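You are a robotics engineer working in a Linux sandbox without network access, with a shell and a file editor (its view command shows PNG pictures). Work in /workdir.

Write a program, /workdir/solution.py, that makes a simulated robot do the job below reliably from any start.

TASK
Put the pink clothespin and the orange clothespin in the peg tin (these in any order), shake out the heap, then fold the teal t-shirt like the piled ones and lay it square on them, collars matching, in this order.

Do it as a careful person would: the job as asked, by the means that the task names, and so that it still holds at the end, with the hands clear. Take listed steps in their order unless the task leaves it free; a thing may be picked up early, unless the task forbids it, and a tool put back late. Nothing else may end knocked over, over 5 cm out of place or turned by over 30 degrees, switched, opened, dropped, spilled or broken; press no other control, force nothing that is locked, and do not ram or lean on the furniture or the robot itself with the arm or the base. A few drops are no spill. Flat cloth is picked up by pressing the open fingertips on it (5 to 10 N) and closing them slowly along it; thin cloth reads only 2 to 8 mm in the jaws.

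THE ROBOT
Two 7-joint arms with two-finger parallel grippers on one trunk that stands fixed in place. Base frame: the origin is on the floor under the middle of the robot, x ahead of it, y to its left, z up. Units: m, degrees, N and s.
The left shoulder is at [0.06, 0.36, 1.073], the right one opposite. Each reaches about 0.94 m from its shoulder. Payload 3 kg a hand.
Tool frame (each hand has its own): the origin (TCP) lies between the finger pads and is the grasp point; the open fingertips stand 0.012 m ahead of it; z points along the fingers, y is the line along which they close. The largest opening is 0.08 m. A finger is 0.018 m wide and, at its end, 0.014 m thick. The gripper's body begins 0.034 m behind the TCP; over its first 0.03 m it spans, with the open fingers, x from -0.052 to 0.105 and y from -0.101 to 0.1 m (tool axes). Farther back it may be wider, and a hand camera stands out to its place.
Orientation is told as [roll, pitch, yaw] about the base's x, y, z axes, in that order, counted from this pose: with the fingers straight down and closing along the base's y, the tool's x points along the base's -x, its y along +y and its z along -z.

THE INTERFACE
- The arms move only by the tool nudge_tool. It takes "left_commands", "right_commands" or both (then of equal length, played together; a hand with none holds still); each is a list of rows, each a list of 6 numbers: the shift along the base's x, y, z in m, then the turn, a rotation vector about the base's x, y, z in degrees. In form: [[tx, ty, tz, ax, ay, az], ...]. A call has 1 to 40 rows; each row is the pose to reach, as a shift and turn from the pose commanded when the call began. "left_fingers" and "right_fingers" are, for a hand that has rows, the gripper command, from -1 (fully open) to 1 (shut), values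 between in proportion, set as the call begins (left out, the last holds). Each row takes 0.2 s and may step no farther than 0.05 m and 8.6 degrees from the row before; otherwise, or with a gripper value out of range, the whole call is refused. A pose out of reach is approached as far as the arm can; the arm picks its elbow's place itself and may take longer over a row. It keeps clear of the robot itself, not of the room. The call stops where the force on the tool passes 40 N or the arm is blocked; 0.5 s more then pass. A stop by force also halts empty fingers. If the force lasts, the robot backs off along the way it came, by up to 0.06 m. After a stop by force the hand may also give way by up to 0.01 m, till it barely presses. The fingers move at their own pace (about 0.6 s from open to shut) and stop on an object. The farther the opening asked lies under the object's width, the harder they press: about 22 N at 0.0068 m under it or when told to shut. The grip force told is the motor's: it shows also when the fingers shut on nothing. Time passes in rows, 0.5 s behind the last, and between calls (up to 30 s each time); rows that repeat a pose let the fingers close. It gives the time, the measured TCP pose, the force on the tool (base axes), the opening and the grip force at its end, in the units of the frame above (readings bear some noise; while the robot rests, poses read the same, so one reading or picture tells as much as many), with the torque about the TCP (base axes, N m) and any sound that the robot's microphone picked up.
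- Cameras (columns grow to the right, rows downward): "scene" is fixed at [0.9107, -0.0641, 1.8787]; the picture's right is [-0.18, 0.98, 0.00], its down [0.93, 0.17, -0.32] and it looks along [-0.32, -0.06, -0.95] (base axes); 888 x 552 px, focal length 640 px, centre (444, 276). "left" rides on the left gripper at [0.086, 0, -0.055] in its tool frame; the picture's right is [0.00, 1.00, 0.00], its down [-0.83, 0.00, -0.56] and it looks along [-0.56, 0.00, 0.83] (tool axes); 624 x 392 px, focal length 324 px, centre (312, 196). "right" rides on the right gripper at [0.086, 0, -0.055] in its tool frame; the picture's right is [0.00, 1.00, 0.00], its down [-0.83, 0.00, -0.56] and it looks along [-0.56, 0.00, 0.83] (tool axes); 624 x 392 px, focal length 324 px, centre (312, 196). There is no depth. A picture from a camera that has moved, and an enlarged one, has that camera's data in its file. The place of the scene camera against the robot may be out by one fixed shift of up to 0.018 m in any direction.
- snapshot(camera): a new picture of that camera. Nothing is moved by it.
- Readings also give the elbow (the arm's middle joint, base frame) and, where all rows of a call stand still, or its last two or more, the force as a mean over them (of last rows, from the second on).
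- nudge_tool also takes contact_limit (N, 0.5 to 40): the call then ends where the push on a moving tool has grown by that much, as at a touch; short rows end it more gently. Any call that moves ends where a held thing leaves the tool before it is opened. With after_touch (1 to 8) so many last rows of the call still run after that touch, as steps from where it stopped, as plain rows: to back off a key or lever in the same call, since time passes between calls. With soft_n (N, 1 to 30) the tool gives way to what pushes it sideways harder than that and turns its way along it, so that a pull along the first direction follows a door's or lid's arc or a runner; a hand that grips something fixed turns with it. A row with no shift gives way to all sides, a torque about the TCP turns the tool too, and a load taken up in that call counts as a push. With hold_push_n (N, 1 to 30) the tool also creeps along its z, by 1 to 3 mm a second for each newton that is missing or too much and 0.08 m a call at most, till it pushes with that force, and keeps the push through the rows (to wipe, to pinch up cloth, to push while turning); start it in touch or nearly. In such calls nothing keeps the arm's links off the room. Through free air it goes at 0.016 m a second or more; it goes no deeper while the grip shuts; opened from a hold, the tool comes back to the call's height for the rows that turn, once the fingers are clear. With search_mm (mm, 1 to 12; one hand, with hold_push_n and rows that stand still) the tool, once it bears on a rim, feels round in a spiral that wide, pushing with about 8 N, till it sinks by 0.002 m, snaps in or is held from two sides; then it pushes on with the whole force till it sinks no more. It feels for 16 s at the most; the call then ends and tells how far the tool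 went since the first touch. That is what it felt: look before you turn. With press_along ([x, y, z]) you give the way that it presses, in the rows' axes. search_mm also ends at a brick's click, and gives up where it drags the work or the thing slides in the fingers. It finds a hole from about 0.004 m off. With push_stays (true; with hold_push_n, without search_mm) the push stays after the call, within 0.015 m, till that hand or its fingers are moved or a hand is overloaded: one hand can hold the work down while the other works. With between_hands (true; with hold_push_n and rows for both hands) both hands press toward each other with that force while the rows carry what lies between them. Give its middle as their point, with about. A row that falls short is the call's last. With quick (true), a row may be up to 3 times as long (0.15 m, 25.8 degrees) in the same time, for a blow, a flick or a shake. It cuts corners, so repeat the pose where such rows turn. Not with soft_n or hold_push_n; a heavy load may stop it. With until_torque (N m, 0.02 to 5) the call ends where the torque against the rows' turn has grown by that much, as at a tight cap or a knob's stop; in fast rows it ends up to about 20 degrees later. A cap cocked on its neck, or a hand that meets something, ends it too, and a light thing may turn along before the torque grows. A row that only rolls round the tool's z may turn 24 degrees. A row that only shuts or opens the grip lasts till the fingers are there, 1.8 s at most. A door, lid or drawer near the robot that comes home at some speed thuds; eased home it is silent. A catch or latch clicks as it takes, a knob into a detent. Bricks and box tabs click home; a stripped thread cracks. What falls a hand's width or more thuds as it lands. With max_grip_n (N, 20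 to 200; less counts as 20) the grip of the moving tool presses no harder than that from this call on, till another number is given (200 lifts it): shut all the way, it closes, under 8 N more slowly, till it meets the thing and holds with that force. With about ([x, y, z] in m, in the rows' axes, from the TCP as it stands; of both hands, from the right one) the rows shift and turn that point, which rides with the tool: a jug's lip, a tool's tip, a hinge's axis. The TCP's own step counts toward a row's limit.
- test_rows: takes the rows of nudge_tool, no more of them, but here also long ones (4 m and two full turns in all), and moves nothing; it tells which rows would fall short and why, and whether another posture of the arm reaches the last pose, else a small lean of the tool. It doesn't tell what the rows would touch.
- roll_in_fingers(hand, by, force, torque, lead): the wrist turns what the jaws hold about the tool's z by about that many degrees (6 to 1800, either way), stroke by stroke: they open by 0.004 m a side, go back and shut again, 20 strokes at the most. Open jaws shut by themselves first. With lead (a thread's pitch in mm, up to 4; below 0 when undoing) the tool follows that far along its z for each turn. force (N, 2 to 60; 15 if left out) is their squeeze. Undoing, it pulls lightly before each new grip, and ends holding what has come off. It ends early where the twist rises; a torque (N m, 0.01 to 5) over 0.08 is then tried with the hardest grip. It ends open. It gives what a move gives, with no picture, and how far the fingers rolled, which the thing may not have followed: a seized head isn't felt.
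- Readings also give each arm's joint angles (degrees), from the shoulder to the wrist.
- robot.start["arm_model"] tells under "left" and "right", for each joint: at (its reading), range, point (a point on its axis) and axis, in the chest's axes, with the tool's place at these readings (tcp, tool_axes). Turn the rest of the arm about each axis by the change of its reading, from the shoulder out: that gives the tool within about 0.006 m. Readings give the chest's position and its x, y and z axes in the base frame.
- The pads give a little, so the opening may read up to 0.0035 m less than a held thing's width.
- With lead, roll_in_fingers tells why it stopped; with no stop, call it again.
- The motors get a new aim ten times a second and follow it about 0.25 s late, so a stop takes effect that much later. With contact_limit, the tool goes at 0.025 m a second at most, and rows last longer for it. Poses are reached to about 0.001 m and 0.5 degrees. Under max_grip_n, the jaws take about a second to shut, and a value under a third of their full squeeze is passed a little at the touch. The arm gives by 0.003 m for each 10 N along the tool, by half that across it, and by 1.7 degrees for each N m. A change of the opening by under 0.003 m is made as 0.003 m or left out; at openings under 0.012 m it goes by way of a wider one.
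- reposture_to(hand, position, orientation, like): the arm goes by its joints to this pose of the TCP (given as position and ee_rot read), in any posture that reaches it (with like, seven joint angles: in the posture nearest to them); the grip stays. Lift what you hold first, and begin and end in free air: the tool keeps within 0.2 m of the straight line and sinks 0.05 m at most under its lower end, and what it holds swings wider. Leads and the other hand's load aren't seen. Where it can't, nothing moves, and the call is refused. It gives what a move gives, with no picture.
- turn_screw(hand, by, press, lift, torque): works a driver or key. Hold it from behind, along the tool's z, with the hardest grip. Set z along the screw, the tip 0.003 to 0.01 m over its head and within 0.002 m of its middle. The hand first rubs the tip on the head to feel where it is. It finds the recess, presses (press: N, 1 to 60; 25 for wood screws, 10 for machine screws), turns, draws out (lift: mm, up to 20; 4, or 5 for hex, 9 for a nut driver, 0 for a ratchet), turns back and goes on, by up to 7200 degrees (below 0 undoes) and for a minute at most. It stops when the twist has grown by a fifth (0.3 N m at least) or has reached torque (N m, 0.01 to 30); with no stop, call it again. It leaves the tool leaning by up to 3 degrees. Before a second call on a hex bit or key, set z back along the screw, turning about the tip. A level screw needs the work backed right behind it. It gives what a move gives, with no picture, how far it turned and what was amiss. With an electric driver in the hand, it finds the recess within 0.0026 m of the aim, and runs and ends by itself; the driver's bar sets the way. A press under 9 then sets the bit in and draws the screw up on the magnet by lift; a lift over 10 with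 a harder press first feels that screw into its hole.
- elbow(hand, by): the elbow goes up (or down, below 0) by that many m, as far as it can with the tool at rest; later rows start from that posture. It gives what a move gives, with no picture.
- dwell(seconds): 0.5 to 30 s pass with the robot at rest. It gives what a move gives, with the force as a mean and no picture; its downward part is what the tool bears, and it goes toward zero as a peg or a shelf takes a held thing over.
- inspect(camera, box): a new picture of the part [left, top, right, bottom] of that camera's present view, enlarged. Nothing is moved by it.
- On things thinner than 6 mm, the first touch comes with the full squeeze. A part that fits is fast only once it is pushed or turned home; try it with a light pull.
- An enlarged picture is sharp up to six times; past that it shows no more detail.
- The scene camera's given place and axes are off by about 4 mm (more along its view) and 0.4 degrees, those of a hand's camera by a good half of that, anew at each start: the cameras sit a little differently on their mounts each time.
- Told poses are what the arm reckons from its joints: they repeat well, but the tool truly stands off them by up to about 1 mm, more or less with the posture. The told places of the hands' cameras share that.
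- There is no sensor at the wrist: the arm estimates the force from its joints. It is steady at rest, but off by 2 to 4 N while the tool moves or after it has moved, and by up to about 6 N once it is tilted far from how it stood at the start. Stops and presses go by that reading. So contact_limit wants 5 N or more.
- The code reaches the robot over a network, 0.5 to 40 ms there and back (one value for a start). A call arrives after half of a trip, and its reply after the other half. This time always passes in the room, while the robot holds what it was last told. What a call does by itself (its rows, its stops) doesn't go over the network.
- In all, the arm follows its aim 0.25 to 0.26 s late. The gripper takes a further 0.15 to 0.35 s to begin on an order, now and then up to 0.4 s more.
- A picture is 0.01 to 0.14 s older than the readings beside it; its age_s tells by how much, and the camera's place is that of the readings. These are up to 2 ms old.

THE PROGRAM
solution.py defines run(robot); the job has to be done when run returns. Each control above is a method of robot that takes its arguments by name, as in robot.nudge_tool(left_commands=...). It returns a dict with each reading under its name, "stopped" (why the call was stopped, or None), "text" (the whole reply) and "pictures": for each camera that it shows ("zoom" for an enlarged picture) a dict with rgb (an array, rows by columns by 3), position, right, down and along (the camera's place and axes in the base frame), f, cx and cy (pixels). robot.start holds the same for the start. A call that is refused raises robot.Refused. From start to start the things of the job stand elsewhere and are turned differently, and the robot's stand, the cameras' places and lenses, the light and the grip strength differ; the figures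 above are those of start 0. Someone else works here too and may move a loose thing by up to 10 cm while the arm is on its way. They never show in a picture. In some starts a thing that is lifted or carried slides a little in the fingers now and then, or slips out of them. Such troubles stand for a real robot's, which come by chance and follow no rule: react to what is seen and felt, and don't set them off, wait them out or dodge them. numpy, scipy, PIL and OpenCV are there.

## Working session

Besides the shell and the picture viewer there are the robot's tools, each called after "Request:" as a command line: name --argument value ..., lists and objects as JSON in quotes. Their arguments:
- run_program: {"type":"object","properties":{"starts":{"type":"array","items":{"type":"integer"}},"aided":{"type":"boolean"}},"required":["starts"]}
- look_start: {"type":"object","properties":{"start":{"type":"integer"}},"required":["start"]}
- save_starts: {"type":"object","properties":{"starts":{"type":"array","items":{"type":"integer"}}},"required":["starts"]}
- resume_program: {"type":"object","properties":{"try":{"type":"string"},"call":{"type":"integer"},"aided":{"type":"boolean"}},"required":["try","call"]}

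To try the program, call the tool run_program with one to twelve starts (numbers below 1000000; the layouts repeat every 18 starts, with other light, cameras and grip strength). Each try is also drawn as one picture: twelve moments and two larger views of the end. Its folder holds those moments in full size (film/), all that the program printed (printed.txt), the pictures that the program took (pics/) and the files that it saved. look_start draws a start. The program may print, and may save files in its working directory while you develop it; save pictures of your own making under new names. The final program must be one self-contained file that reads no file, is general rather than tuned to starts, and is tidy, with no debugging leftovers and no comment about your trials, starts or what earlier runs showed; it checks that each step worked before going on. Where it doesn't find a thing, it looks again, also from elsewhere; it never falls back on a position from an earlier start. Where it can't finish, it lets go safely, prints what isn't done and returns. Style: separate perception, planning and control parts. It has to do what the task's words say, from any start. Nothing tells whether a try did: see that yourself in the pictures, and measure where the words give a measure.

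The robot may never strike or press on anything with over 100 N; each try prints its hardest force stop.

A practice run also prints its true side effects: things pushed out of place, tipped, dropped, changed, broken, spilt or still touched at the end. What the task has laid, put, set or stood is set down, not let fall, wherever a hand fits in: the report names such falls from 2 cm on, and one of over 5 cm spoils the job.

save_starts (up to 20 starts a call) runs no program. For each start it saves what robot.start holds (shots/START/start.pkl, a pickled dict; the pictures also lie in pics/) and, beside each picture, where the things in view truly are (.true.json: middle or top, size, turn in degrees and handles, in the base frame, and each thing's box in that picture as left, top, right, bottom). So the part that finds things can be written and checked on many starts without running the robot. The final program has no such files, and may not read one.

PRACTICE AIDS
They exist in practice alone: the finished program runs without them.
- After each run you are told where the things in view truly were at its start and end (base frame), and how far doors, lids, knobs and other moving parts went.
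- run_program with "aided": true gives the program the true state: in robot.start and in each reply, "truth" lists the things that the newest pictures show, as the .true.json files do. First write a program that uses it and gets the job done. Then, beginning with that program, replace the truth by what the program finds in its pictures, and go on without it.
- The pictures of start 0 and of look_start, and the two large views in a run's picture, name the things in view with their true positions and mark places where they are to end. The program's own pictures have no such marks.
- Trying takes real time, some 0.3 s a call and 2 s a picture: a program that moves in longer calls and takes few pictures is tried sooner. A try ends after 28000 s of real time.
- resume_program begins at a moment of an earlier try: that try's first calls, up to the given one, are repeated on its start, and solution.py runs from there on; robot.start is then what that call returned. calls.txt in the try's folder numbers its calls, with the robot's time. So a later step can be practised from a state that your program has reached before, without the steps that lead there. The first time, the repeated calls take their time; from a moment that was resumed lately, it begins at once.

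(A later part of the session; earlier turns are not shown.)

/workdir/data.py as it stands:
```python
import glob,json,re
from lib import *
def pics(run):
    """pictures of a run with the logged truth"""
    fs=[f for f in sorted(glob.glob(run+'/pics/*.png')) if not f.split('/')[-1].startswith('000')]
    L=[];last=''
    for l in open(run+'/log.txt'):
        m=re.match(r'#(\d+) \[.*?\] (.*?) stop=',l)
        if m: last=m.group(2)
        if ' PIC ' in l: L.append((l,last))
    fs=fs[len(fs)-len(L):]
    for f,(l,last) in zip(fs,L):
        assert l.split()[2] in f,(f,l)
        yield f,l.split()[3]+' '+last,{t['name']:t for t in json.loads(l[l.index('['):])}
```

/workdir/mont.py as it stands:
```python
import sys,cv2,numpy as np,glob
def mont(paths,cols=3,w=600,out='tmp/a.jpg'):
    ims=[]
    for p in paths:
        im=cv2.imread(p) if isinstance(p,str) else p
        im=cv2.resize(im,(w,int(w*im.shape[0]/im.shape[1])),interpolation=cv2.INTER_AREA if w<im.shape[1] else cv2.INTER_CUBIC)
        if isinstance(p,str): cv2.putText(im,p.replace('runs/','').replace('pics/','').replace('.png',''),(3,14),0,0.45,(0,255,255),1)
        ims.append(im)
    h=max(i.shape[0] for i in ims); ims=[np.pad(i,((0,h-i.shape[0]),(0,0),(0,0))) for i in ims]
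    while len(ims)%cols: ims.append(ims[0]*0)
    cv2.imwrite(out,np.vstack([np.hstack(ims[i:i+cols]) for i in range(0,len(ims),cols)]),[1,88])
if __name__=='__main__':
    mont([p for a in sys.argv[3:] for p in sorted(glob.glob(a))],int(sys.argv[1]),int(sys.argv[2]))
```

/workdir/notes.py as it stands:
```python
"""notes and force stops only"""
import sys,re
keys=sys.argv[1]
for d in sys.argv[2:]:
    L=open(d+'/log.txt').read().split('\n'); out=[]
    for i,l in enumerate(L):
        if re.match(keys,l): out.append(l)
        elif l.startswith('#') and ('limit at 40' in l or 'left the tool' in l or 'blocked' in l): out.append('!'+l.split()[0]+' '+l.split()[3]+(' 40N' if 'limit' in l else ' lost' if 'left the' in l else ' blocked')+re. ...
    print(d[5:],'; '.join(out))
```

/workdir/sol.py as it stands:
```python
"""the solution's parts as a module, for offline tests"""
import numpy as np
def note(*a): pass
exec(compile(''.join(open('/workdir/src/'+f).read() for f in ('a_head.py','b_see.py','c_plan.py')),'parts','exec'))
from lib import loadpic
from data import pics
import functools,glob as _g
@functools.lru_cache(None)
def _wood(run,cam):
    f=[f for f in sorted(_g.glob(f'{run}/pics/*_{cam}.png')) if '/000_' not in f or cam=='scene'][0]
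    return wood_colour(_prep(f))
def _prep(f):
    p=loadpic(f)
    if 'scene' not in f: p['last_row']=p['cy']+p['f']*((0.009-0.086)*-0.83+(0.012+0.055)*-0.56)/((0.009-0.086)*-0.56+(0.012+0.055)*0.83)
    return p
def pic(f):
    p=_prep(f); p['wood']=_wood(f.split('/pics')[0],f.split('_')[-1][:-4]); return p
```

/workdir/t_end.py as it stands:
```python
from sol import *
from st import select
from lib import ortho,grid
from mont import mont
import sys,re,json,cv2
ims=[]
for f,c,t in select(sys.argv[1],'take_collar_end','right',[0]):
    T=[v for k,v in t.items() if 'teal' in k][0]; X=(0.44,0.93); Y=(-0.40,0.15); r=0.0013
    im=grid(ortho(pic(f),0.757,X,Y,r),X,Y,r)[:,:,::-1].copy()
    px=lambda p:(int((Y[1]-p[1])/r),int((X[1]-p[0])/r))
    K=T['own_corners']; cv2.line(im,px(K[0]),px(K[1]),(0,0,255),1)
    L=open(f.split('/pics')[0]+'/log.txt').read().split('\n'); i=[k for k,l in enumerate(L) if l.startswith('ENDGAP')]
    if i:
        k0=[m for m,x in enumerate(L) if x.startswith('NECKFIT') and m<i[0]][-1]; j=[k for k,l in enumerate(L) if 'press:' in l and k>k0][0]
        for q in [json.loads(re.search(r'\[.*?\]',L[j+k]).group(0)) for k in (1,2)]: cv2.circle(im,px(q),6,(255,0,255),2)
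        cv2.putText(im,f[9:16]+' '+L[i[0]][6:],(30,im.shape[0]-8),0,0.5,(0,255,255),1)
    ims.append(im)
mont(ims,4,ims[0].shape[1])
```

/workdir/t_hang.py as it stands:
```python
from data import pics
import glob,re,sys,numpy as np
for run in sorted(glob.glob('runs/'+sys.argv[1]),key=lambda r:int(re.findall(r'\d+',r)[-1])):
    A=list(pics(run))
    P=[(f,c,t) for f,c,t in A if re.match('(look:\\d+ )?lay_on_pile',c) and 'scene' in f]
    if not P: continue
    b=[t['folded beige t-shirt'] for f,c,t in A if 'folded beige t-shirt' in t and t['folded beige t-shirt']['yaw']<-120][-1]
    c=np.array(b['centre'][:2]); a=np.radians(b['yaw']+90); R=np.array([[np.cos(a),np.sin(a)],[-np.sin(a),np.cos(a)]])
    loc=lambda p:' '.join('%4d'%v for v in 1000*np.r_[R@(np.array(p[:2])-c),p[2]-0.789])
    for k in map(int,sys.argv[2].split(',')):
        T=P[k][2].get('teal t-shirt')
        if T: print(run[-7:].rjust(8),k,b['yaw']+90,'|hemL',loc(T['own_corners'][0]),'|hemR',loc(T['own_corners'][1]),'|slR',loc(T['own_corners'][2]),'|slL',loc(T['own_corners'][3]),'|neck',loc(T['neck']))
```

```bash
cd /workdir && python notes.py 'GAP|STRETCH|TROUBLE|FAILED|REFUSED|EDGES|ENDGAP|WIDTH' runs/027_* | cut -c1-620
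```

```text
027_start1 GAP l 0.0046; !#115 pinch:920 40Nr; GAP r 0.0034; STRETCH 0.7638; GAP l 0.0034; STRETCH 0.5675; WIDTH 0.4604; GAP l 0.0034; GAP r 0.0046; STRETCH 0.3764; GAP l 0.0049; GAP r 0.0072; ENDGAP 0.0072 0.3161 -0.1478 -3.0206; STRETCH 0.2639; EDGES 0.034 0.0054; FAILED its edges lie up to 3.4 cm off those of the pile
027_start10 GAP l 0.0047; !#125 pinch:920 40Nr; GAP r 0.0045; STRETCH 0.7356; GAP l 0.0032; STRETCH 0.5139; WIDTH 0.4484; GAP l 0.0045; GAP r 0.0045; STRETCH 0.3662; GAP l 0.0065; GAP r 0.0067; ENDGAP 0.0067 0.3287 -0.1349 -1.8203; !#188 stretch:939 lostl; STRETCH 0.2859; TROUBLE the shirt slipped out of the fingers; GAP l 0.0085; TROUBLE the shirt's lowest corner was not found; GAP l 0.0067; TROUBLE the shirt's lowest corner was not found; GAP l 0.0057; TROUBLE the shirt's lowest corner was not found; FAILED the shirt lies on the table; FAILED the pile was not found
027_start11 GAP l 0.005; !#99 pinch:920 40Nr; GAP r 0.0055; STRETCH 0.7394; GAP l 0.0038; STRETCH 0.5691; WIDTH 0.3988; WIDTH 0.4088; WIDTH 0.3744; GAP l 0.0041; GAP r 0.0046; STRETCH 0.382; GAP l 0.0053; GAP r 0.0077; ENDGAP 0.0077 0.3319 -0.1448 -2.9363; STRETCH 0.2574; EDGES 0.0224 0.0036; !#184 slide_pile:876 40Nr
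027_start12 GAP l 0.0051; GAP r 0.004; STRETCH 0.732; GAP l 0.004; STRETCH 0.5689; WIDTH 0.4244; GAP l 0.0024; GAP r 0.0043; STRETCH 0.3801; GAP l 0.0058; GAP r 0.0079; ENDGAP 0.0079 0.3188 -0.1349 -4.211; !#176 stretch:939 lostl; STRETCH 0.2863; TROUBLE the shirt slipped out of the fingers; GAP l 0.009; TROUBLE the shirt's lowest corner was not found; GAP l 0.007; TROUBLE the shirt's lowest corner was not found; GAP l 0.0065; TROUBLE the shirt's lowest corner was not found; FAILED the shirt lies on the table; FAILED the pile was not found
027_start15 GAP l 0.0045; GAP r 0.0041; STRETCH 0.7208; GAP l 0.0036; STRETCH 0.5516; WIDTH 0.4108; WIDTH 0.4128; WIDTH 0.4144; GAP l 0.0035; GAP r 0.0039; STRETCH 0.3788; GAP l 0.0041; GAP r 0.0064; ENDGAP 0.0064 0.3195 -0.1416 -2.9646; STRETCH 0.2595; EDGES 0.0368 0.0011; FAILED its edges lie up to 3.7 cm off those of the pile
027_start16 GAP l 0.0038; GAP r 0.0072; STRETCH 0.7617; GAP l 0.0041; STRETCH 0.57; WIDTH 0.442; GAP l 0.0038; GAP r 0.0046; STRETCH 0.377; GAP l 0.0067; GAP r 0.0081; ENDGAP 0.0081 0.3117 -0.1271 -5.4355; STRETCH 0.261; EDGES 0.0449 0.0083; FAILED its edges lie up to 4.5 cm off those of the pile
027_start17 GAP l 0.0067; !#113 pinch:920 40Nr; GAP r 0.0037; STRETCH 0.7779; GAP l 0.0025; STRETCH 0.585; WIDTH 0.4364; GAP l 0.004; GAP r 0.0037; STRETCH 0.3785; GAP l 0.005; GAP r 0.0065; ENDGAP 0.0065 0.3275 -0.1542 -5.7849; STRETCH 0.2591; EDGES 0.0234 0.0049
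027_start2 GAP l 0.0046; !#111 pinch:920 40Nr; GAP r 0.0046; STRETCH 0.7603; GAP l 0.003; STRETCH 0.5809; WIDTH 0.4284; GAP l 0.0027; GAP r 0.0042; STRETCH 0.3783; GAP l 0.0042; GAP r 0.0084; ENDGAP 0.0084 0.3454 -0.1594 -4.9325; STRETCH 0.2708; EDGES 0.0201 0.0179; FAILED its edges lie up to 2.0 cm off those of the pile
027_start5 GAP l 0.009; GAP r 0.0081; STRETCH 0.725; GAP l 0.003; STRETCH 0.527; WIDTH 0.4448; GAP l 0.0042; GAP r 0.0051; STRETCH 0.3776; GAP l 0.0042; GAP r 0.0087; ENDGAP 0.0087 0.3204 -0.126 -3.5245; STRETCH 0.2686; EDGES 0.0284 0.0016; FAILED its edges lie up to 2.8 cm off those of the pile
027_start6 GAP l 0.0083; GAP r 0.007; STRETCH 0.7487; GAP l 0.0038; !#128 stretch:939 lostr; STRETCH 0.6183; TROUBLE the shirt slipped out of the fingers; GAP l 0.007; GAP r 0.0041; STRETCH 0.7444; TROUBLE the shoulder was not found; GAP l 0.0076; GAP r 0.0079; STRETCH 0.719; TROUBLE the shoulder was not found; GAP l 0.0079; TROUBLE the shirt's lowest corner was not found; FAILED the shirt lies on the table; FAILED the pile was not found
027_start7 GAP l 0.007; GAP r 0.0047; STRETCH 0.7696; GAP l 0.0037; STRETCH 0.5912; WIDTH 0.4368; GAP l 0.003; GAP r 0.005; STRETCH 0.378; GAP l 0.0053; GAP r 0.008; ENDGAP 0.008 0.3101 -0.1545 -5.9969; STRETCH 0.2831; EDGES 0.0211 0.0355; FAILED its edges lie up to 3.6 cm off those of the pile
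027_start9 GAP l 0.007; GAP r 0.0036; STRETCH 0.7668; GAP l 0.0034; STRETCH 0.592; WIDTH 0.4408; GAP l 0.0042; GAP r 0.0048; STRETCH 0.3782; GAP l 0.0042; GAP r 0.0059; ENDGAP 0.0059 0.3179 -0.124 -1.1313; STRETCH 0.2676; EDGES 0.0309 0.0014; FAILED its edges lie up to 3.1 cm off those of the pile
```

```bash
cd /workdir && python fin.py '027_*' 'look_from.*check_fold' right 0 0.001 5
```

```text
(no output)
```

View /workdir/tmp/a.jpg

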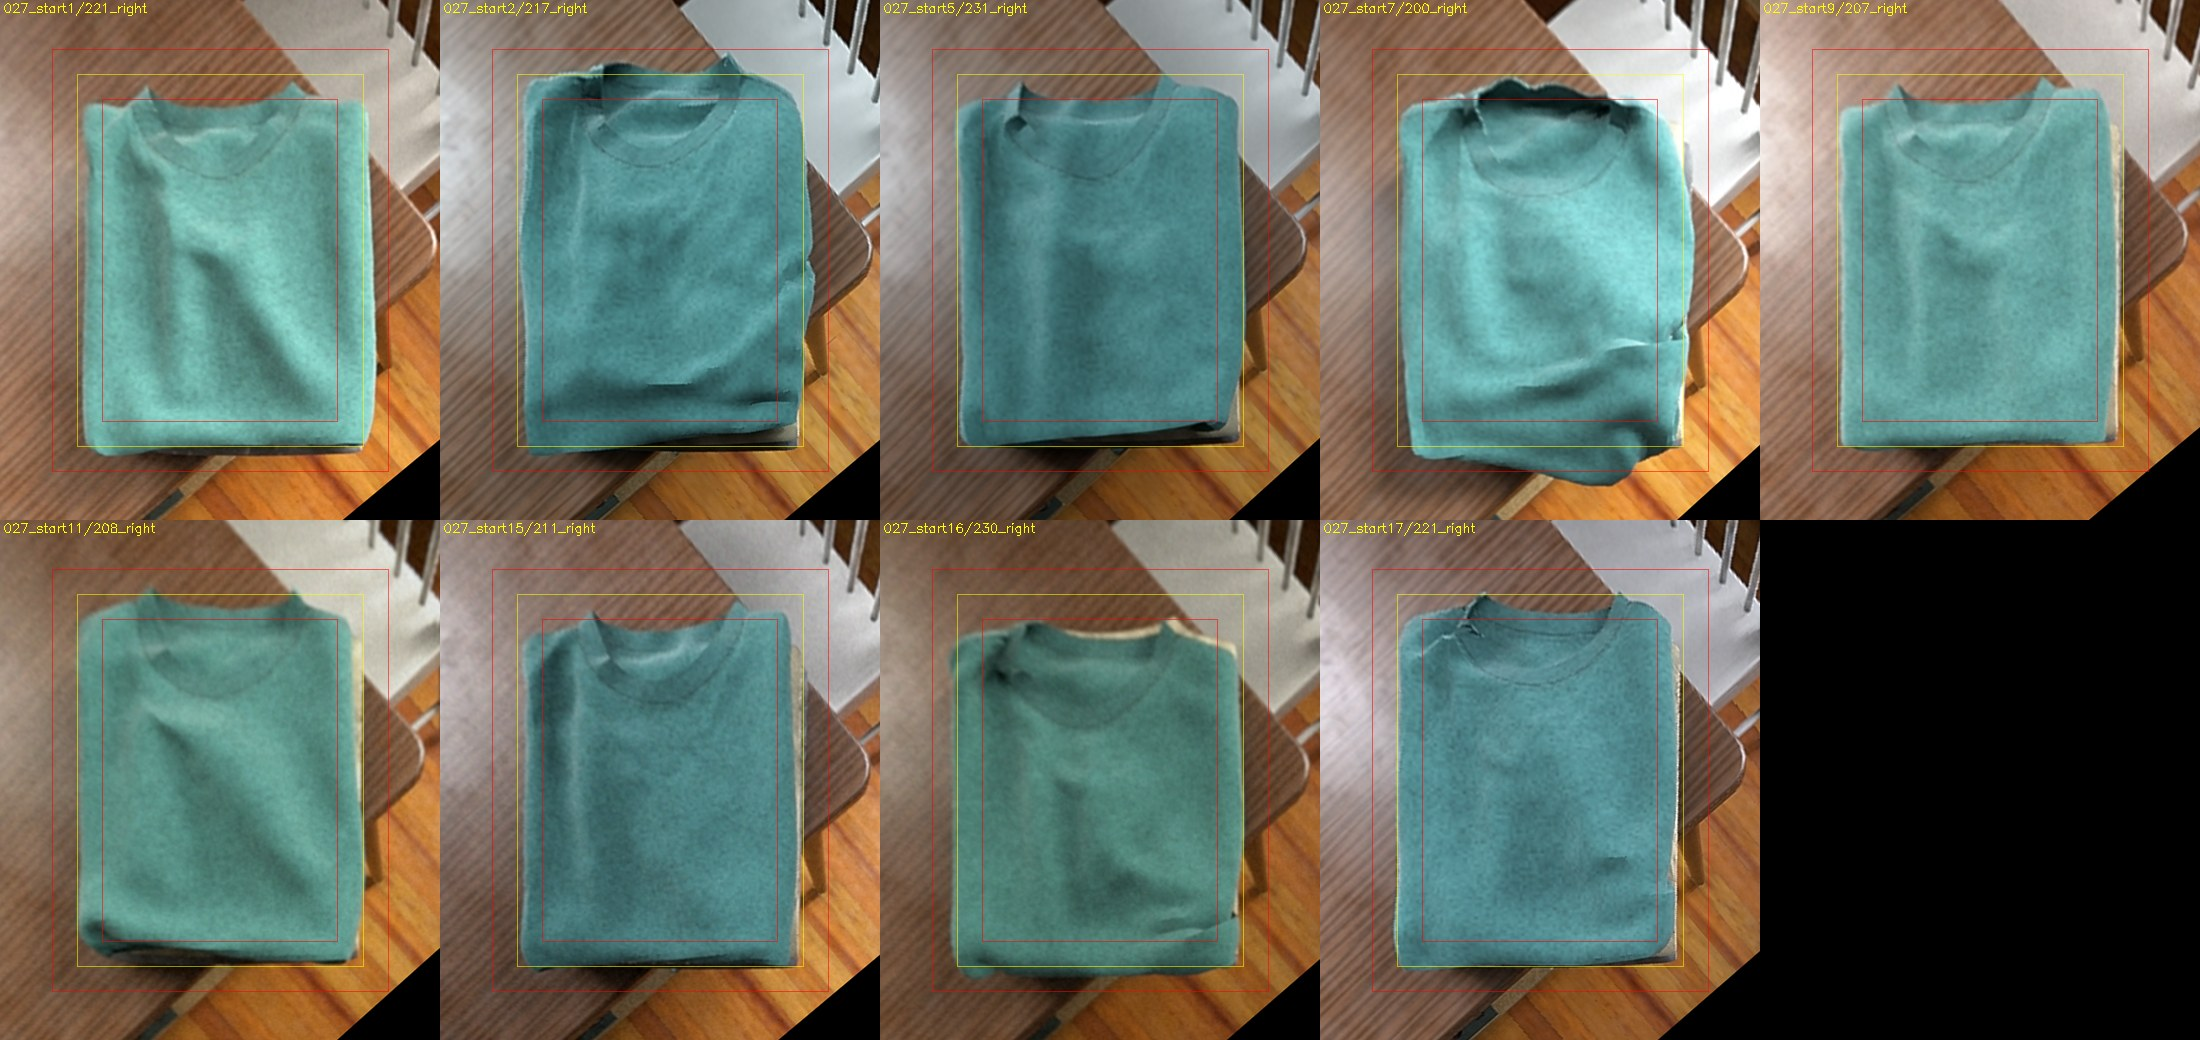

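```bash
cd /workdir && for s in 6 10 12; do echo == $s; grep -n -B8 -A4 'left the tool' runs/027_start$s/log.txt | cut -c1-260; done; ls runs/027_start6; sed -n 120,132p runs/027_start6/calls.txt | cut -c1-250
```

```text
== 6
324-     r [0.8402, -0.385, 0.9505] [-35.2, 0.0, 90.1] F [-1.9, 2.1, 1.3] gap 0.0065 q [8.1, 37.6, -9.8, 96.1, 22.9, 12.2, -108.9]
325-GAP l 0.0038
326-#126 [191.8s rt1555] pinch:924 take_shoulder:1004 stop=None
327-     l [0.6736, -0.0186, 0.7651] [0.4, 0.0, -54.3] F [-0.1, 0.3, 6.5] gap 0.0038 q [51.8, 58.8, -26.0, 79.9, 29.7, 48.1, -37.5]
328-     r [0.8402, -0.385, 0.9505] [-35.2, 0.0, 90.1] F [-2.1, 2.1, 1.3] gap 0.0065 q [8.1, 37.6, -9.8, 96.1, 22.9, 12.2, -108.9]
329-#127 [194.9s rt1632] shake_out:1009 fold_shirt:1129 stop=None
330-     l [0.5995, 0.0549, 1.3548] [29.4, -15.3, -93.8] F [0.1, 1.1, -1.6] gap 0.0036 q [68.5, -7.4, -35.8, 95.4, -6.8, 57.9, -56.2]
331-     r [0.6002, -0.4352, 1.3597] [-25.4, 3.1, 89.2] F [-1.0, 1.6, -0.8] gap 0.0065 q [13.8, -15.7, -17.9, 100.7, -6.3, 68.7, -93.5]
332:#128 [197.9s rt1690] stretch:939 shake_out:1011 stop=stopped in row 2 (right hand): the held thing left the tool; the commanded pose is now the measured one
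333-     l [0.5989, 0.1192, 1.3551] [29.4, -15.5, -93.6] F [-0.4, 1.5, -1.1] gap 0.0034 q [69.4, -14.9, -39.4, 100.9, -10.6, 57.9, -58.4]
334-     r [0.6004, -0.4991, 1.3607] [-25.5, 3.5, 89.3] F [-1.1, -0.1, -0.9] gap 0.0 q [11.9, -13.7, -23.0, 98.3, -4.0, 68.6, -101.3]
335-STRETCH 0.6183
336-TROUBLE the shirt slipped out of the fingers
== 10
502-#186 [283.6s rt3290] pinch:924 take_collar_end:1091 stop=None
503-     l [0.4542, 0.0049, 0.7739] [-0.1, 0.2, -0.3] F [-0.4, -0.5, -0.7] gap 0.0057 q [46.2, 29.3, -3.6, 129.4, 5.4, 21.5, 37.7]
504-     r [0.6997, -0.002, 0.7674] [-0.1, 0.1, -179.8] F [-2.5, 0.6, 7.9] gap 0.0067 q [8.9, 61.2, 27.9, 75.6, -31.8, 50.8, -135.7]
505-ENDGAP 0.0067 0.3287 -0.1349 -1.8203
506-#187 [287.7s rt3410] lay_on_pile:1101 fold_shirt:1133 stop=None
507-     l [0.6084, -0.2255, 1.2861] [-5.8, -37.0, -37.6] F [-1.5, -1.6, -0.8] gap 0.0055 q [48.2, 28.5, -2.0, 61.0, 1.4, 53.1, 6.8]
508-     r [0.7916, -0.3768, 1.2873] [-13.7, 16.8, 138.4] F [1.9, 0.3, -0.2] gap 0.0065 q [-21.0, 24.8, 28.7, 62.2, -13.9, 74.2, -135.9]
509-SPAN 0.2456
510:#188 [289.3s rt3452] stretch:939 lay_on_pile:1103 stop=stopped in row 1 (left hand): the held thing left the tool; the commanded pose is now the measured one
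511-     l [0.5893, -0.2107, 1.286] [-5.9, -37.4, -37.4] F [-2.4, -0.5, 0.1] gap 0.0 q [48.7, 21.8, -2.0, 71.6, 0.9, 48.9, 7.3]
512-     r [0.8096, -0.3929, 1.2873] [-13.6, 17.1, 138.3] F [1.9, -0.3, 0.4] gap 0.0065 q [-18.8, 30.6, 27.6, 53.0, -15.9, 77.4, -137.1]
513-STRETCH 0.2859
514-TROUBLE the shirt slipped out of the fingers
== 12
480-#174 [296.1s rt3283] pinch:924 take_collar_end:1091 stop=None
481-     l [0.4544, -0.0278, 0.7747] [0.0, 0.0, 0.0] F [0.6, -1.0, -0.7] gap 0.0051 q [46.9, 31.4, -2.1, 124.8, 2.7, 23.9, 42.6]
482-     r [0.7006, -0.0344, 0.7669] [0.0, 0.1, -180.0] F [-1.4, -1.0, 7.9] gap 0.0079 q [3.0, 60.0, 31.3, 80.2, -36.2, 49.8, -134.9]
483-ENDGAP 0.0079 0.3188 -0.1349 -4.211
484-#175 [300.1s rt3381] lay_on_pile:1101 fold_shirt:1133 stop=None
485-     l [0.6182, -0.2323, 1.2868] [-4.3, -41.3, -39.9] F [-2.0, 0.0, 0.3] gap 0.0048 q [44.1, 29.0, 3.9, 62.2, -2.9, 47.3, 6.4]
486-     r [0.7963, -0.3915, 1.2851] [-15.8, 17.8, 135.9] F [1.5, -1.6, -2.2] gap 0.0065 q [-26.2, 25.0, 34.0, 64.4, -16.0, 70.9, -133.9]
487-SPAN 0.2463
488:#176 [301.6s rt3423] stretch:939 lay_on_pile:1103 stop=stopped in row 1 (left hand): the held thing left the tool; the commanded pose is now the measured one
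489-     l [0.6007, -0.2169, 1.2869] [-4.5, -41.7, -39.7] F [0.1, 0.0, 1.3] gap 0.0 q [46.7, 22.5, 0.3, 72.4, -0.6, 43.2, 5.8]
490-     r [0.8147, -0.407, 1.2843] [-15.6, 18.3, 136.0] F [-1.6, -0.5, -2.9] gap 0.0065 q [-23.7, 30.3, 32.8, 56.2, -18.4, 73.5, -135.0]
491-STRETCH 0.2863
492-TROUBLE the shirt slipped out of the fingers
calls.txt
film
film.png
log.txt
pics
printed.txt
solution.py
120 178.0 s nudge_tool
121 179.7 s nudge_tool
122 179.7 s snapshot
123 182.3 s nudge_tool
124 184.3 s nudge_tool
125 191.0 s nudge_tool
126 191.8 s nudge_tool
127 194.9 s nudge_tool
128 197.9 s nudge_tool
129 199.5 s nudge_tool
130 200.2 s nudge_tool
131 203.2 s reposture_to
132 210.5 s nudge_tool
```

```bash
cd /workdir && for r in 027 026; do for d in runs/${r}_*; do echo $d $(grep -A2 ' stretch:' $d/log.txt | grep -v '^--' | sed -E 's/.*stop=(None|stopped in row [0-9]+ \(?[a-z]*).*/|\1/; s/.* ([lr]) \[.* F (\[[^]]*\]) gap ([0-9.]+).*/\1\2/' | tr -d ' ' | sed 's/stoppedinrow//' | tr '\n' ' '); done; done | cut -c1-330; grep -h 'rt[0-9]*\]' runs/027_start*/log.txt | sed -E 's/.*\[([0-9.]+)s rt([0-9]+)\].*/\2 \1/' | sort -n | tail -2
```

```text
runs/027_start1 |2(right l[2.0,-1.8,0.3] r[-2.5,1.2,0.5] |2(right l[1.9,-2.0,-0.2] r[-2.3,2.2,0.7] |None l[1.0,-1.8,-1.3] r[-1.8,2.3,-0.4] |1(left l[4.0,-2.1,-0.4] r[-4.8,1.7,1.0]
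runs/027_start10 |2(left l[-0.8,-4.3,-0.6] r[0.6,3.4,1.0] |1(right l[-1.0,-0.2,-1.2] r[1.2,2.1,0.4] |None l[-0.3,-2.5,-1.3] r[-0.2,2.0,-1.1] |1(left l[-2.4,-0.5,0.1] r[1.9,-0.3,0.4]
runs/027_start11 |2(left l[-1.2,-6.2,-1.5] r[1.0,3.6,-1.3] |2(left l[-0.7,-5.4,-1.1] r[0.6,3.3,-1.3] |None l[2.7,-2.9,-2.8] r[-0.3,0.7,-1.3] |1(left l[2.7,-3.3,-3.8] r[-0.8,0.6,-1.8]
runs/027_start12 |2(left l[0.8,-5.0,0.0] r[0.2,2.7,0.0] |2(right l[-0.9,-2.5,0.6] r[-0.9,3.1,-3.0] |None l[0.9,-1.8,-0.4] r[-1.4,2.2,-2.3] |1(left l[0.1,0.0,1.3] r[-1.6,-0.5,-2.9]
runs/027_start15 |1(right l[0.2,-2.6,-0.9] r[-5.3,1.7,-1.6] |2(right l[0.1,-1.5,-2.1] r[-4.1,0.8,-0.6] |None l[-0.3,-1.6,-0.9] r[-3.0,-1.4,-1.5] |1(right l[1.4,-0.4,-1.7] r[-3.8,-0.7,-1.7]
runs/027_start16 |2(right l[-2.4,-2.1,1.2] r[-1.5,2.7,-2.0] |2(right l[-1.2,-2.8,0.9] r[-0.2,1.8,0.6] |None l[-1.7,-2.0,0.8] r[-1.3,4.1,-0.6] |1(right l[1.2,-1.8,0.5] r[-3.6,3.4,-2.1]
runs/027_start17 |2(right l[-0.3,-3.8,1.3] r[2.2,5.5,0.9] |2(right l[0.9,-3.6,1.8] r[2.8,1.2,0.1] |None l[-0.2,-5.1,1.3] r[-0.5,3.0,-0.5] |1(right l[2.4,-3.6,-0.2] r[-0.3,1.2,0.5]
runs/027_start2 |2(left l[2.2,-6.1,-1.4] r[-0.7,5.0,-1.0] |2(right l[1.4,-4.4,-1.5] r[0.0,3.3,-1.1] |None l[1.5,-2.8,-0.4] r[0.6,1.9,-2.5] |1(right l[2.8,-2.4,-1.0] r[-2.8,1.8,-0.6]
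runs/027_start5 |2(right l[-0.2,-1.9,1.7] r[2.5,3.5,-0.8] |1(right l[0.2,-1.8,1.6] r[2.6,2.1,-0.8] |None l[-0.9,-1.1,0.4] r[1.3,1.9,-1.1] |1(left l[2.7,-1.1,1.4] r[-0.8,1.3,-0.6]
runs/027_start6 |2(right l[0.2,-3.3,0.1] r[-1.4,3.3,-0.3] |2(right l[-0.4,1.5,-1.1] r[-1.1,-0.1,-0.9] |2(left l[1.1,-3.4,-0.7] r[-2.3,4.7,0.0] |1(left l[-0.2,-3.7,-1.4] r[-0.7,2.6,0.4]
runs/027_start7 |2(left l[0.0,-5.8,-1.3] r[-1.9,3.9,-0.6] |2(left l[1.5,-3.0,-1.1] r[0.0,1.6,-0.6] |None l[-0.5,-2.0,-0.9] r[-0.8,1.6,-0.8] |None l[2.4,-2.0,-0.9] r[-3.8,1.7,-0.3]
runs/027_start9 |2(right l[-0.6,-1.8,-1.0] r[-0.2,2.9,-2.1] |2(left l[1.2,-2.7,-0.4] r[0.3,3.7,-3.2] |None l[1.7,-1.5,-0.9] r[0.0,2.9,-2.2] |1(left l[1.2,0.3,-1.8] r[-2.4,0.7,-2.0]
runs/026_start0 |2(left l[3.3,-2.7,0.0] r[2.2,2.2,-0.7] |2(right l[2.0,0.3,-0.3] r[2.5,3.2,0.5] |None l[2.6,-1.0,0.3] r[0.3,1.1,-0.2] |1(left l[4.9,1.5,-1.8] r[-2.3,2.2,0.7]
runs/026_start1 |2(right l[0.8,-1.7,0.1] r[-2.8,1.3,0.0] |2(right l[-1.5,-3.4,-0.2] r[-2.0,3.4,0.9] |None l[0.6,-0.3,-1.7] r[-0.5,1.7,0.7] |1(right l[3.8,0.3,-1.2] r[-3.6,0.3,-0.4]
runs/026_start13 |2(left l[-1.1,-4.4,-1.2] r[2.3,3.6,-2.5] |2(left l[-0.1,-3.4,-1.1] r[0.6,4.4,-2.6] |None l[-0.6,-1.9,-1.2] r[0.8,2.5,-1.8] |1(left l[2.9,-2.0,-1.6] r[-0.4,1.2,-2.5]
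runs/026_start14 |2(right l[-0.3,-2.7,0.1] r[2.3,3.2,1.1] |2(right l[1.0,-1.2,-2.5] r[2.0,2.5,1.0] |None l[1.4,-2.0,-0.5] r[2.1,0.9,0.9] |1(right l[3.1,-1.0,-1.8] r[-0.6,-0.3,-0.2]
runs/026_start17 |1(right l[-1.8,-4.5,1.9] r[2.8,0.8,-1.0] |2(right l[-0.3,-5.2,1.2] r[1.7,3.1,0.3] |None l[-0.4,-3.7,0.4] r[0.2,0.7,1.0] |1(right l[1.4,-1.9,1.2] r[0.5,0.1,0.3]
runs/026_start2 |2(left l[1.4,-4.1,0.0] r[-0.5,3.0,-0.4] |2(right l[1.6,-3.9,0.0] r[-0.7,4.0,-0.9] |None l[-0.7,-2.4,-1.2] r[-1.8,1.7,-0.9] |1(right l[5.0,-3.4,-0.6] r[-3.6,2.9,-1.3]
runs/026_start3 |2(left l[1.6,-2.4,0.4] r[-1.1,4.3,1.0] |2(right l[0.8,-2.5,0.4] r[1.0,1.3,-2.0] |None l[0.8,-0.1,1.0] r[-2.0,1.2,-2.4] |1(left l[3.0,-2.9,0.6] r[-2.9,1.5,-0.4]
runs/026_start4 |2(right l[2.2,-1.4,-0.1] r[-0.7,3.8,-1.9] |2(right l[-0.1,-1.4,-1.0] r[-0.8,3.3,-0.5] |None l[1.8,-1.9,-1.0] r[-1.1,0.6,-1.7] |1(left l[2.2,-1.7,-2.0] r[-2.2,1.4,-1.8]
runs/026_start5 |2(right l[0.2,-4.5,1.3] r[2.1,4.1,-1.3] |2(right l[-0.3,-1.9,-0.3] r[1.0,3.9,-0.1] |None l[-0.2,-0.9,0.0] r[1.7,1.9,-1.0] |1(right l[-0.4,0.7,1.2] r[0.4,1.0,-0.7]
runs/026_start7 |2(left l[-0.9,-3.3,-0.2] r[-0.5,0.7,-1.3] |2(right l[-1.0,-3.3,-0.2] r[-0.3,3.1,-1.6] |None l[0.7,-2.0,0.1] r[-1.8,1.8,-0.3] |1(left l[2.3,-1.9,-0.8] r[-2.0,1.2,-1.0]
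runs/026_start8 |2(left l[-0.5,-5.0,0.2] r[0.9,4.5,0.8] |2(left l[-0.7,-5.1,-0.3] r[0.6,3.0,1.1] |None l[0.1,-3.5,1.4] r[-0.6,2.6,-0.1] |1(left l[1.3,-0.1,1.2] r[-0.9,1.4,0.4]
runs/026_start9 |2(right l[0.1,-2.5,-1.6] r[0.9,3.1,-1.2] |2(right l[-0.5,-2.2,-0.9] r[0.6,2.5,-2.6]
5982 467.2
5985 468.0
```

```bash
cd /workdir && sed -i 's/X=(0.44,0.93)/X=(0.42,0.88)/' t_end.py && python t_end.py '027_*' && python t_hang.py '027_*' 0,1 && for r in 0[0-2]*; do :; done; grep -l 'left the tool' runs/*/log.txt | while read f; do echo $f $(grep 'left the tool' $f | awk '{print $4,$5}' | tr '\n' ';'); done
```

```text
 _start1 0 -40.0 |hemL  102   66  378 |hemR  109   48  119 |slR   30  -21   24 |slL    0   81  293 |neck  153   54  368
 _start1 1 -40.0 |hemL  100   33   11 |hemR  112  -38    2 |slR   21   36    1 |slL    3  -30   22 |neck  154    5    2
 _start2 0 -40.0 |hemL   93   67  370 |hemR  124   71  158 |slR   22  -17   26 |slL   41   82  291 |neck  153   20  346
 _start2 1 -40.0 |hemL   97   16   14 |hemR  127  -40    7 |slR    7   24    1 |slL   45  -58   17 |neck  195   -8   -3
 _start5 0 -42.0 |hemL  128   86  378 |hemR  125   91  122 |slR   31    1   19 |slL    5   68  291 |neck  160   58  364
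 _start5 1 -42.0 |hemL  128   24    4 |hemR  131  -30    2 |slR   28   38    1 |slL   13  -60   13 |neck  161    7    3
 _start7 0 -42.0 |hemL  123   73  388 |hemR   35  138  117 |slR    0  -27   23 |slL   15   90  299 |neck  140   10  352
 _start7 1 -42.0 |hemL  122   32    2 |hemR   25   65    2 |slR   -4   17    1 |slL   23  -54   22 |neck  156   -8   33
 _start9 0 -40.0 |hemL  129   72  396 |hemR  115   85  107 |slR   43   36   17 |slL   -2   76  287 |neck  161   56  372
 _start9 1 -40.0 |hemL  125   41    2 |hemR  114   -2    4 |slR   44   37    1 |slL    1  -48   17 |neck  160    7    2
 start11 0 -42.0 |hemL  130   66  418 |hemR   94   86  105 |slR    0   24   23 |slL   16   87  299 |neck  157   47  358
 start11 1 -42.0 |hemL  135   65    2 |hemR   93    9    5 |slR    1   -2    1 |slL   24  -46   15 |neck  166   -3    2
 start15 0 -40.0 |hemL  127   78  416 |hemR  104   71   80 |slR   39   17    8 |slL  -21   84  311 |neck  154   52  362
 start15 1 -40.0 |hemL  127   59    2 |hemR  105   24    9 |slR   40   19    1 |slL   -7  -49   11 |neck  155   -2    2
 start16 0 -41.0 |hemL  135   76  400 |hemR   82   51   97 |slR   -4  -14   26 |slL  -12   85  299 |neck  131   24  368
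 start16 1 -41.0 |hemL  136   52    4 |hemR   86  -11    1 |slR   -7   41    1 |slL   -8  -36   17 |neck  146    2    2
 start17 0 -41.0 |hemL   94   75  370 |hemR   93   84  142 |slR   14   -4   25 |slL   21   72  303 |neck  158   61  348
 start17 1 -41.0 |hemL   93   13    2 |hemR  104  -29    8 |slR   22  -18    1 |slL   32  -51   16 |neck  169  -13    3
runs/006_start2/log.txt stop=stopped in;
runs/018_start9/log.txt pass_pin_over:663 put_pins_in_tin:618;
runs/020_start14/log.txt pass_pin_over:711 put_pins_in_tin:643;
runs/021_start1/log.txt lay_diagonal:864 run:1006;was stopped;
runs/021_start9/log.txt lay_on_pile:976 run:1010;was stopped;
runs/024_start9/log.txt pass_pin_over:772 put_pins_in_tin:706;
runs/025_start8/log.txt pass_pin_over:774 put_pins_in_tin:708;
runs/027_start10/log.txt stretch:939 lay_on_pile:1103;
runs/027_start12/log.txt stretch:939 lay_on_pile:1103;
runs/027_start6/log.txt stretch:939 shake_out:1011;
```

View /workdir/tmp/a.jpg

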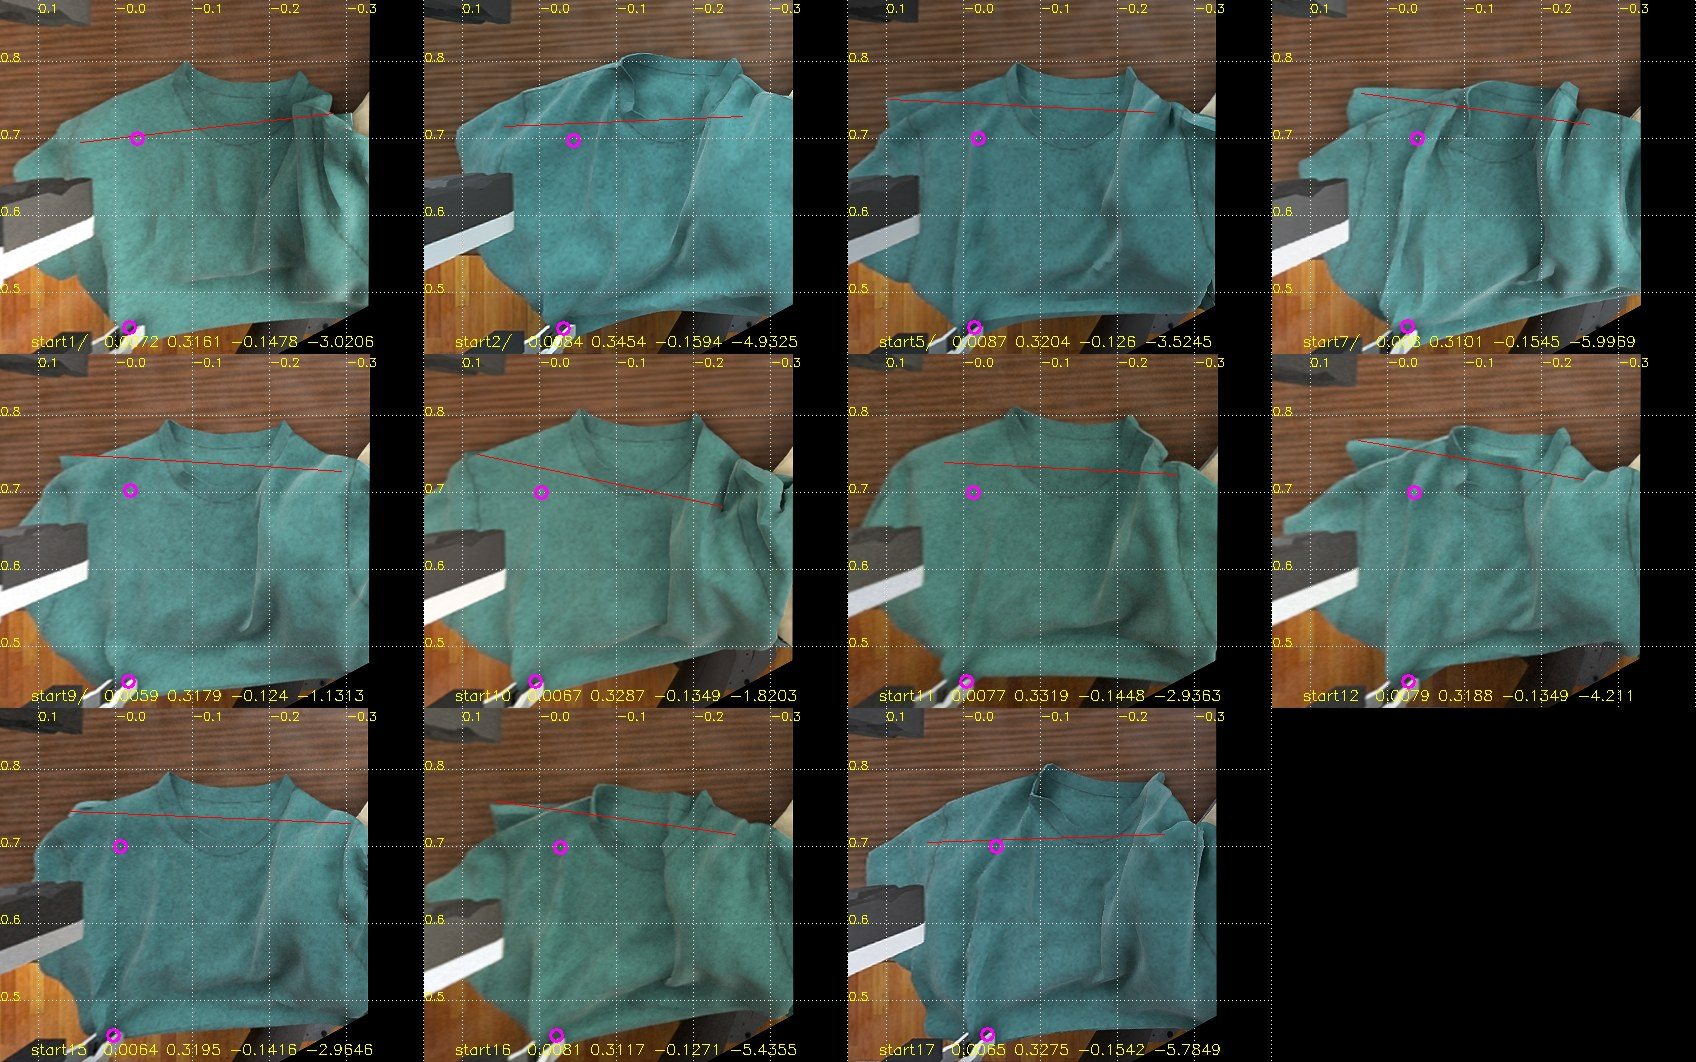

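```bash
cd /workdir && python st.py '027_*' 'lay_doubled' scene 0.757 0.5,1.02,-0.5,0.25 0.0015 4 0; python notes.py 'CROSS' runs/027_* | cut -c1-200
```

```text
027_start1 !#115 pinch:920 40Nr; CROSS [0.7499, -0.1812] -2.2892 [0.7126, -0.4714] 85.7108 [-0.226, 0.224] -0.1931 0.1452
027_start10 !#125 pinch:920 40Nr; CROSS [0.7543, -0.1703] -1.8141 [0.7496, -0.4263] 86.1859 [-0.202, 0.214] -0.187 0.1408; !#188 stretch:939 lostl
027_start11 !#99 pinch:920 40Nr; CROSS [0.7176, -0.2025] -9.1787 [0.6694, -0.4946] 78.6901 [-0.21, 0.198] -0.1627 0.1797; !#184 slide_pile:876 40Nr
027_start12 CROSS [0.7428, -0.1818] -2.7136 [0.7285, -0.4574] 82.4054 [-0.218, 0.234] -0.186 0.1524; !#176 stretch:939 lostl
027_start15 CROSS [0.7243, -0.1914] -4.9919 [0.698, -0.4783] 78.6901 [-0.204, 0.24] -0.1679 0.1714
027_start16 CROSS [0.7533, -0.1783] -2.0 [0.7595, -0.4645] 84.2894 [-0.222, 0.226] -0.1964 0.1418
027_start17 !#113 pinch:920 40Nr; CROSS [0.7677, -0.2087] -3.4312 [0.7496, -0.4822] 84.2894 [-0.242, 0.202] -0.2111 0.1275
027_start2 !#111 pinch:920 40Nr; CROSS [0.7563, -0.185] -2.0 [0.7015, -0.4637] 87.7094 [-0.238, 0.21] -0.1994 0.1388
027_start5 CROSS [0.7583, -0.173] -1.8141 [0.7506, -0.4389] 86.1859 [-0.222, 0.226] -0.2014 0.1368
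027_start6 !#128 stretch:939 lostr
027_start7 CROSS [0.7374, -0.2] -2.0 [0.7438, -0.4842] 85.4261 [-0.218, 0.228] -0.1805 0.1577
027_start9 CROSS [0.7431, -0.194] -2.0 [0.7249, -0.4835] 86.8779 [-0.218, 0.236] -0.1862 0.152
```

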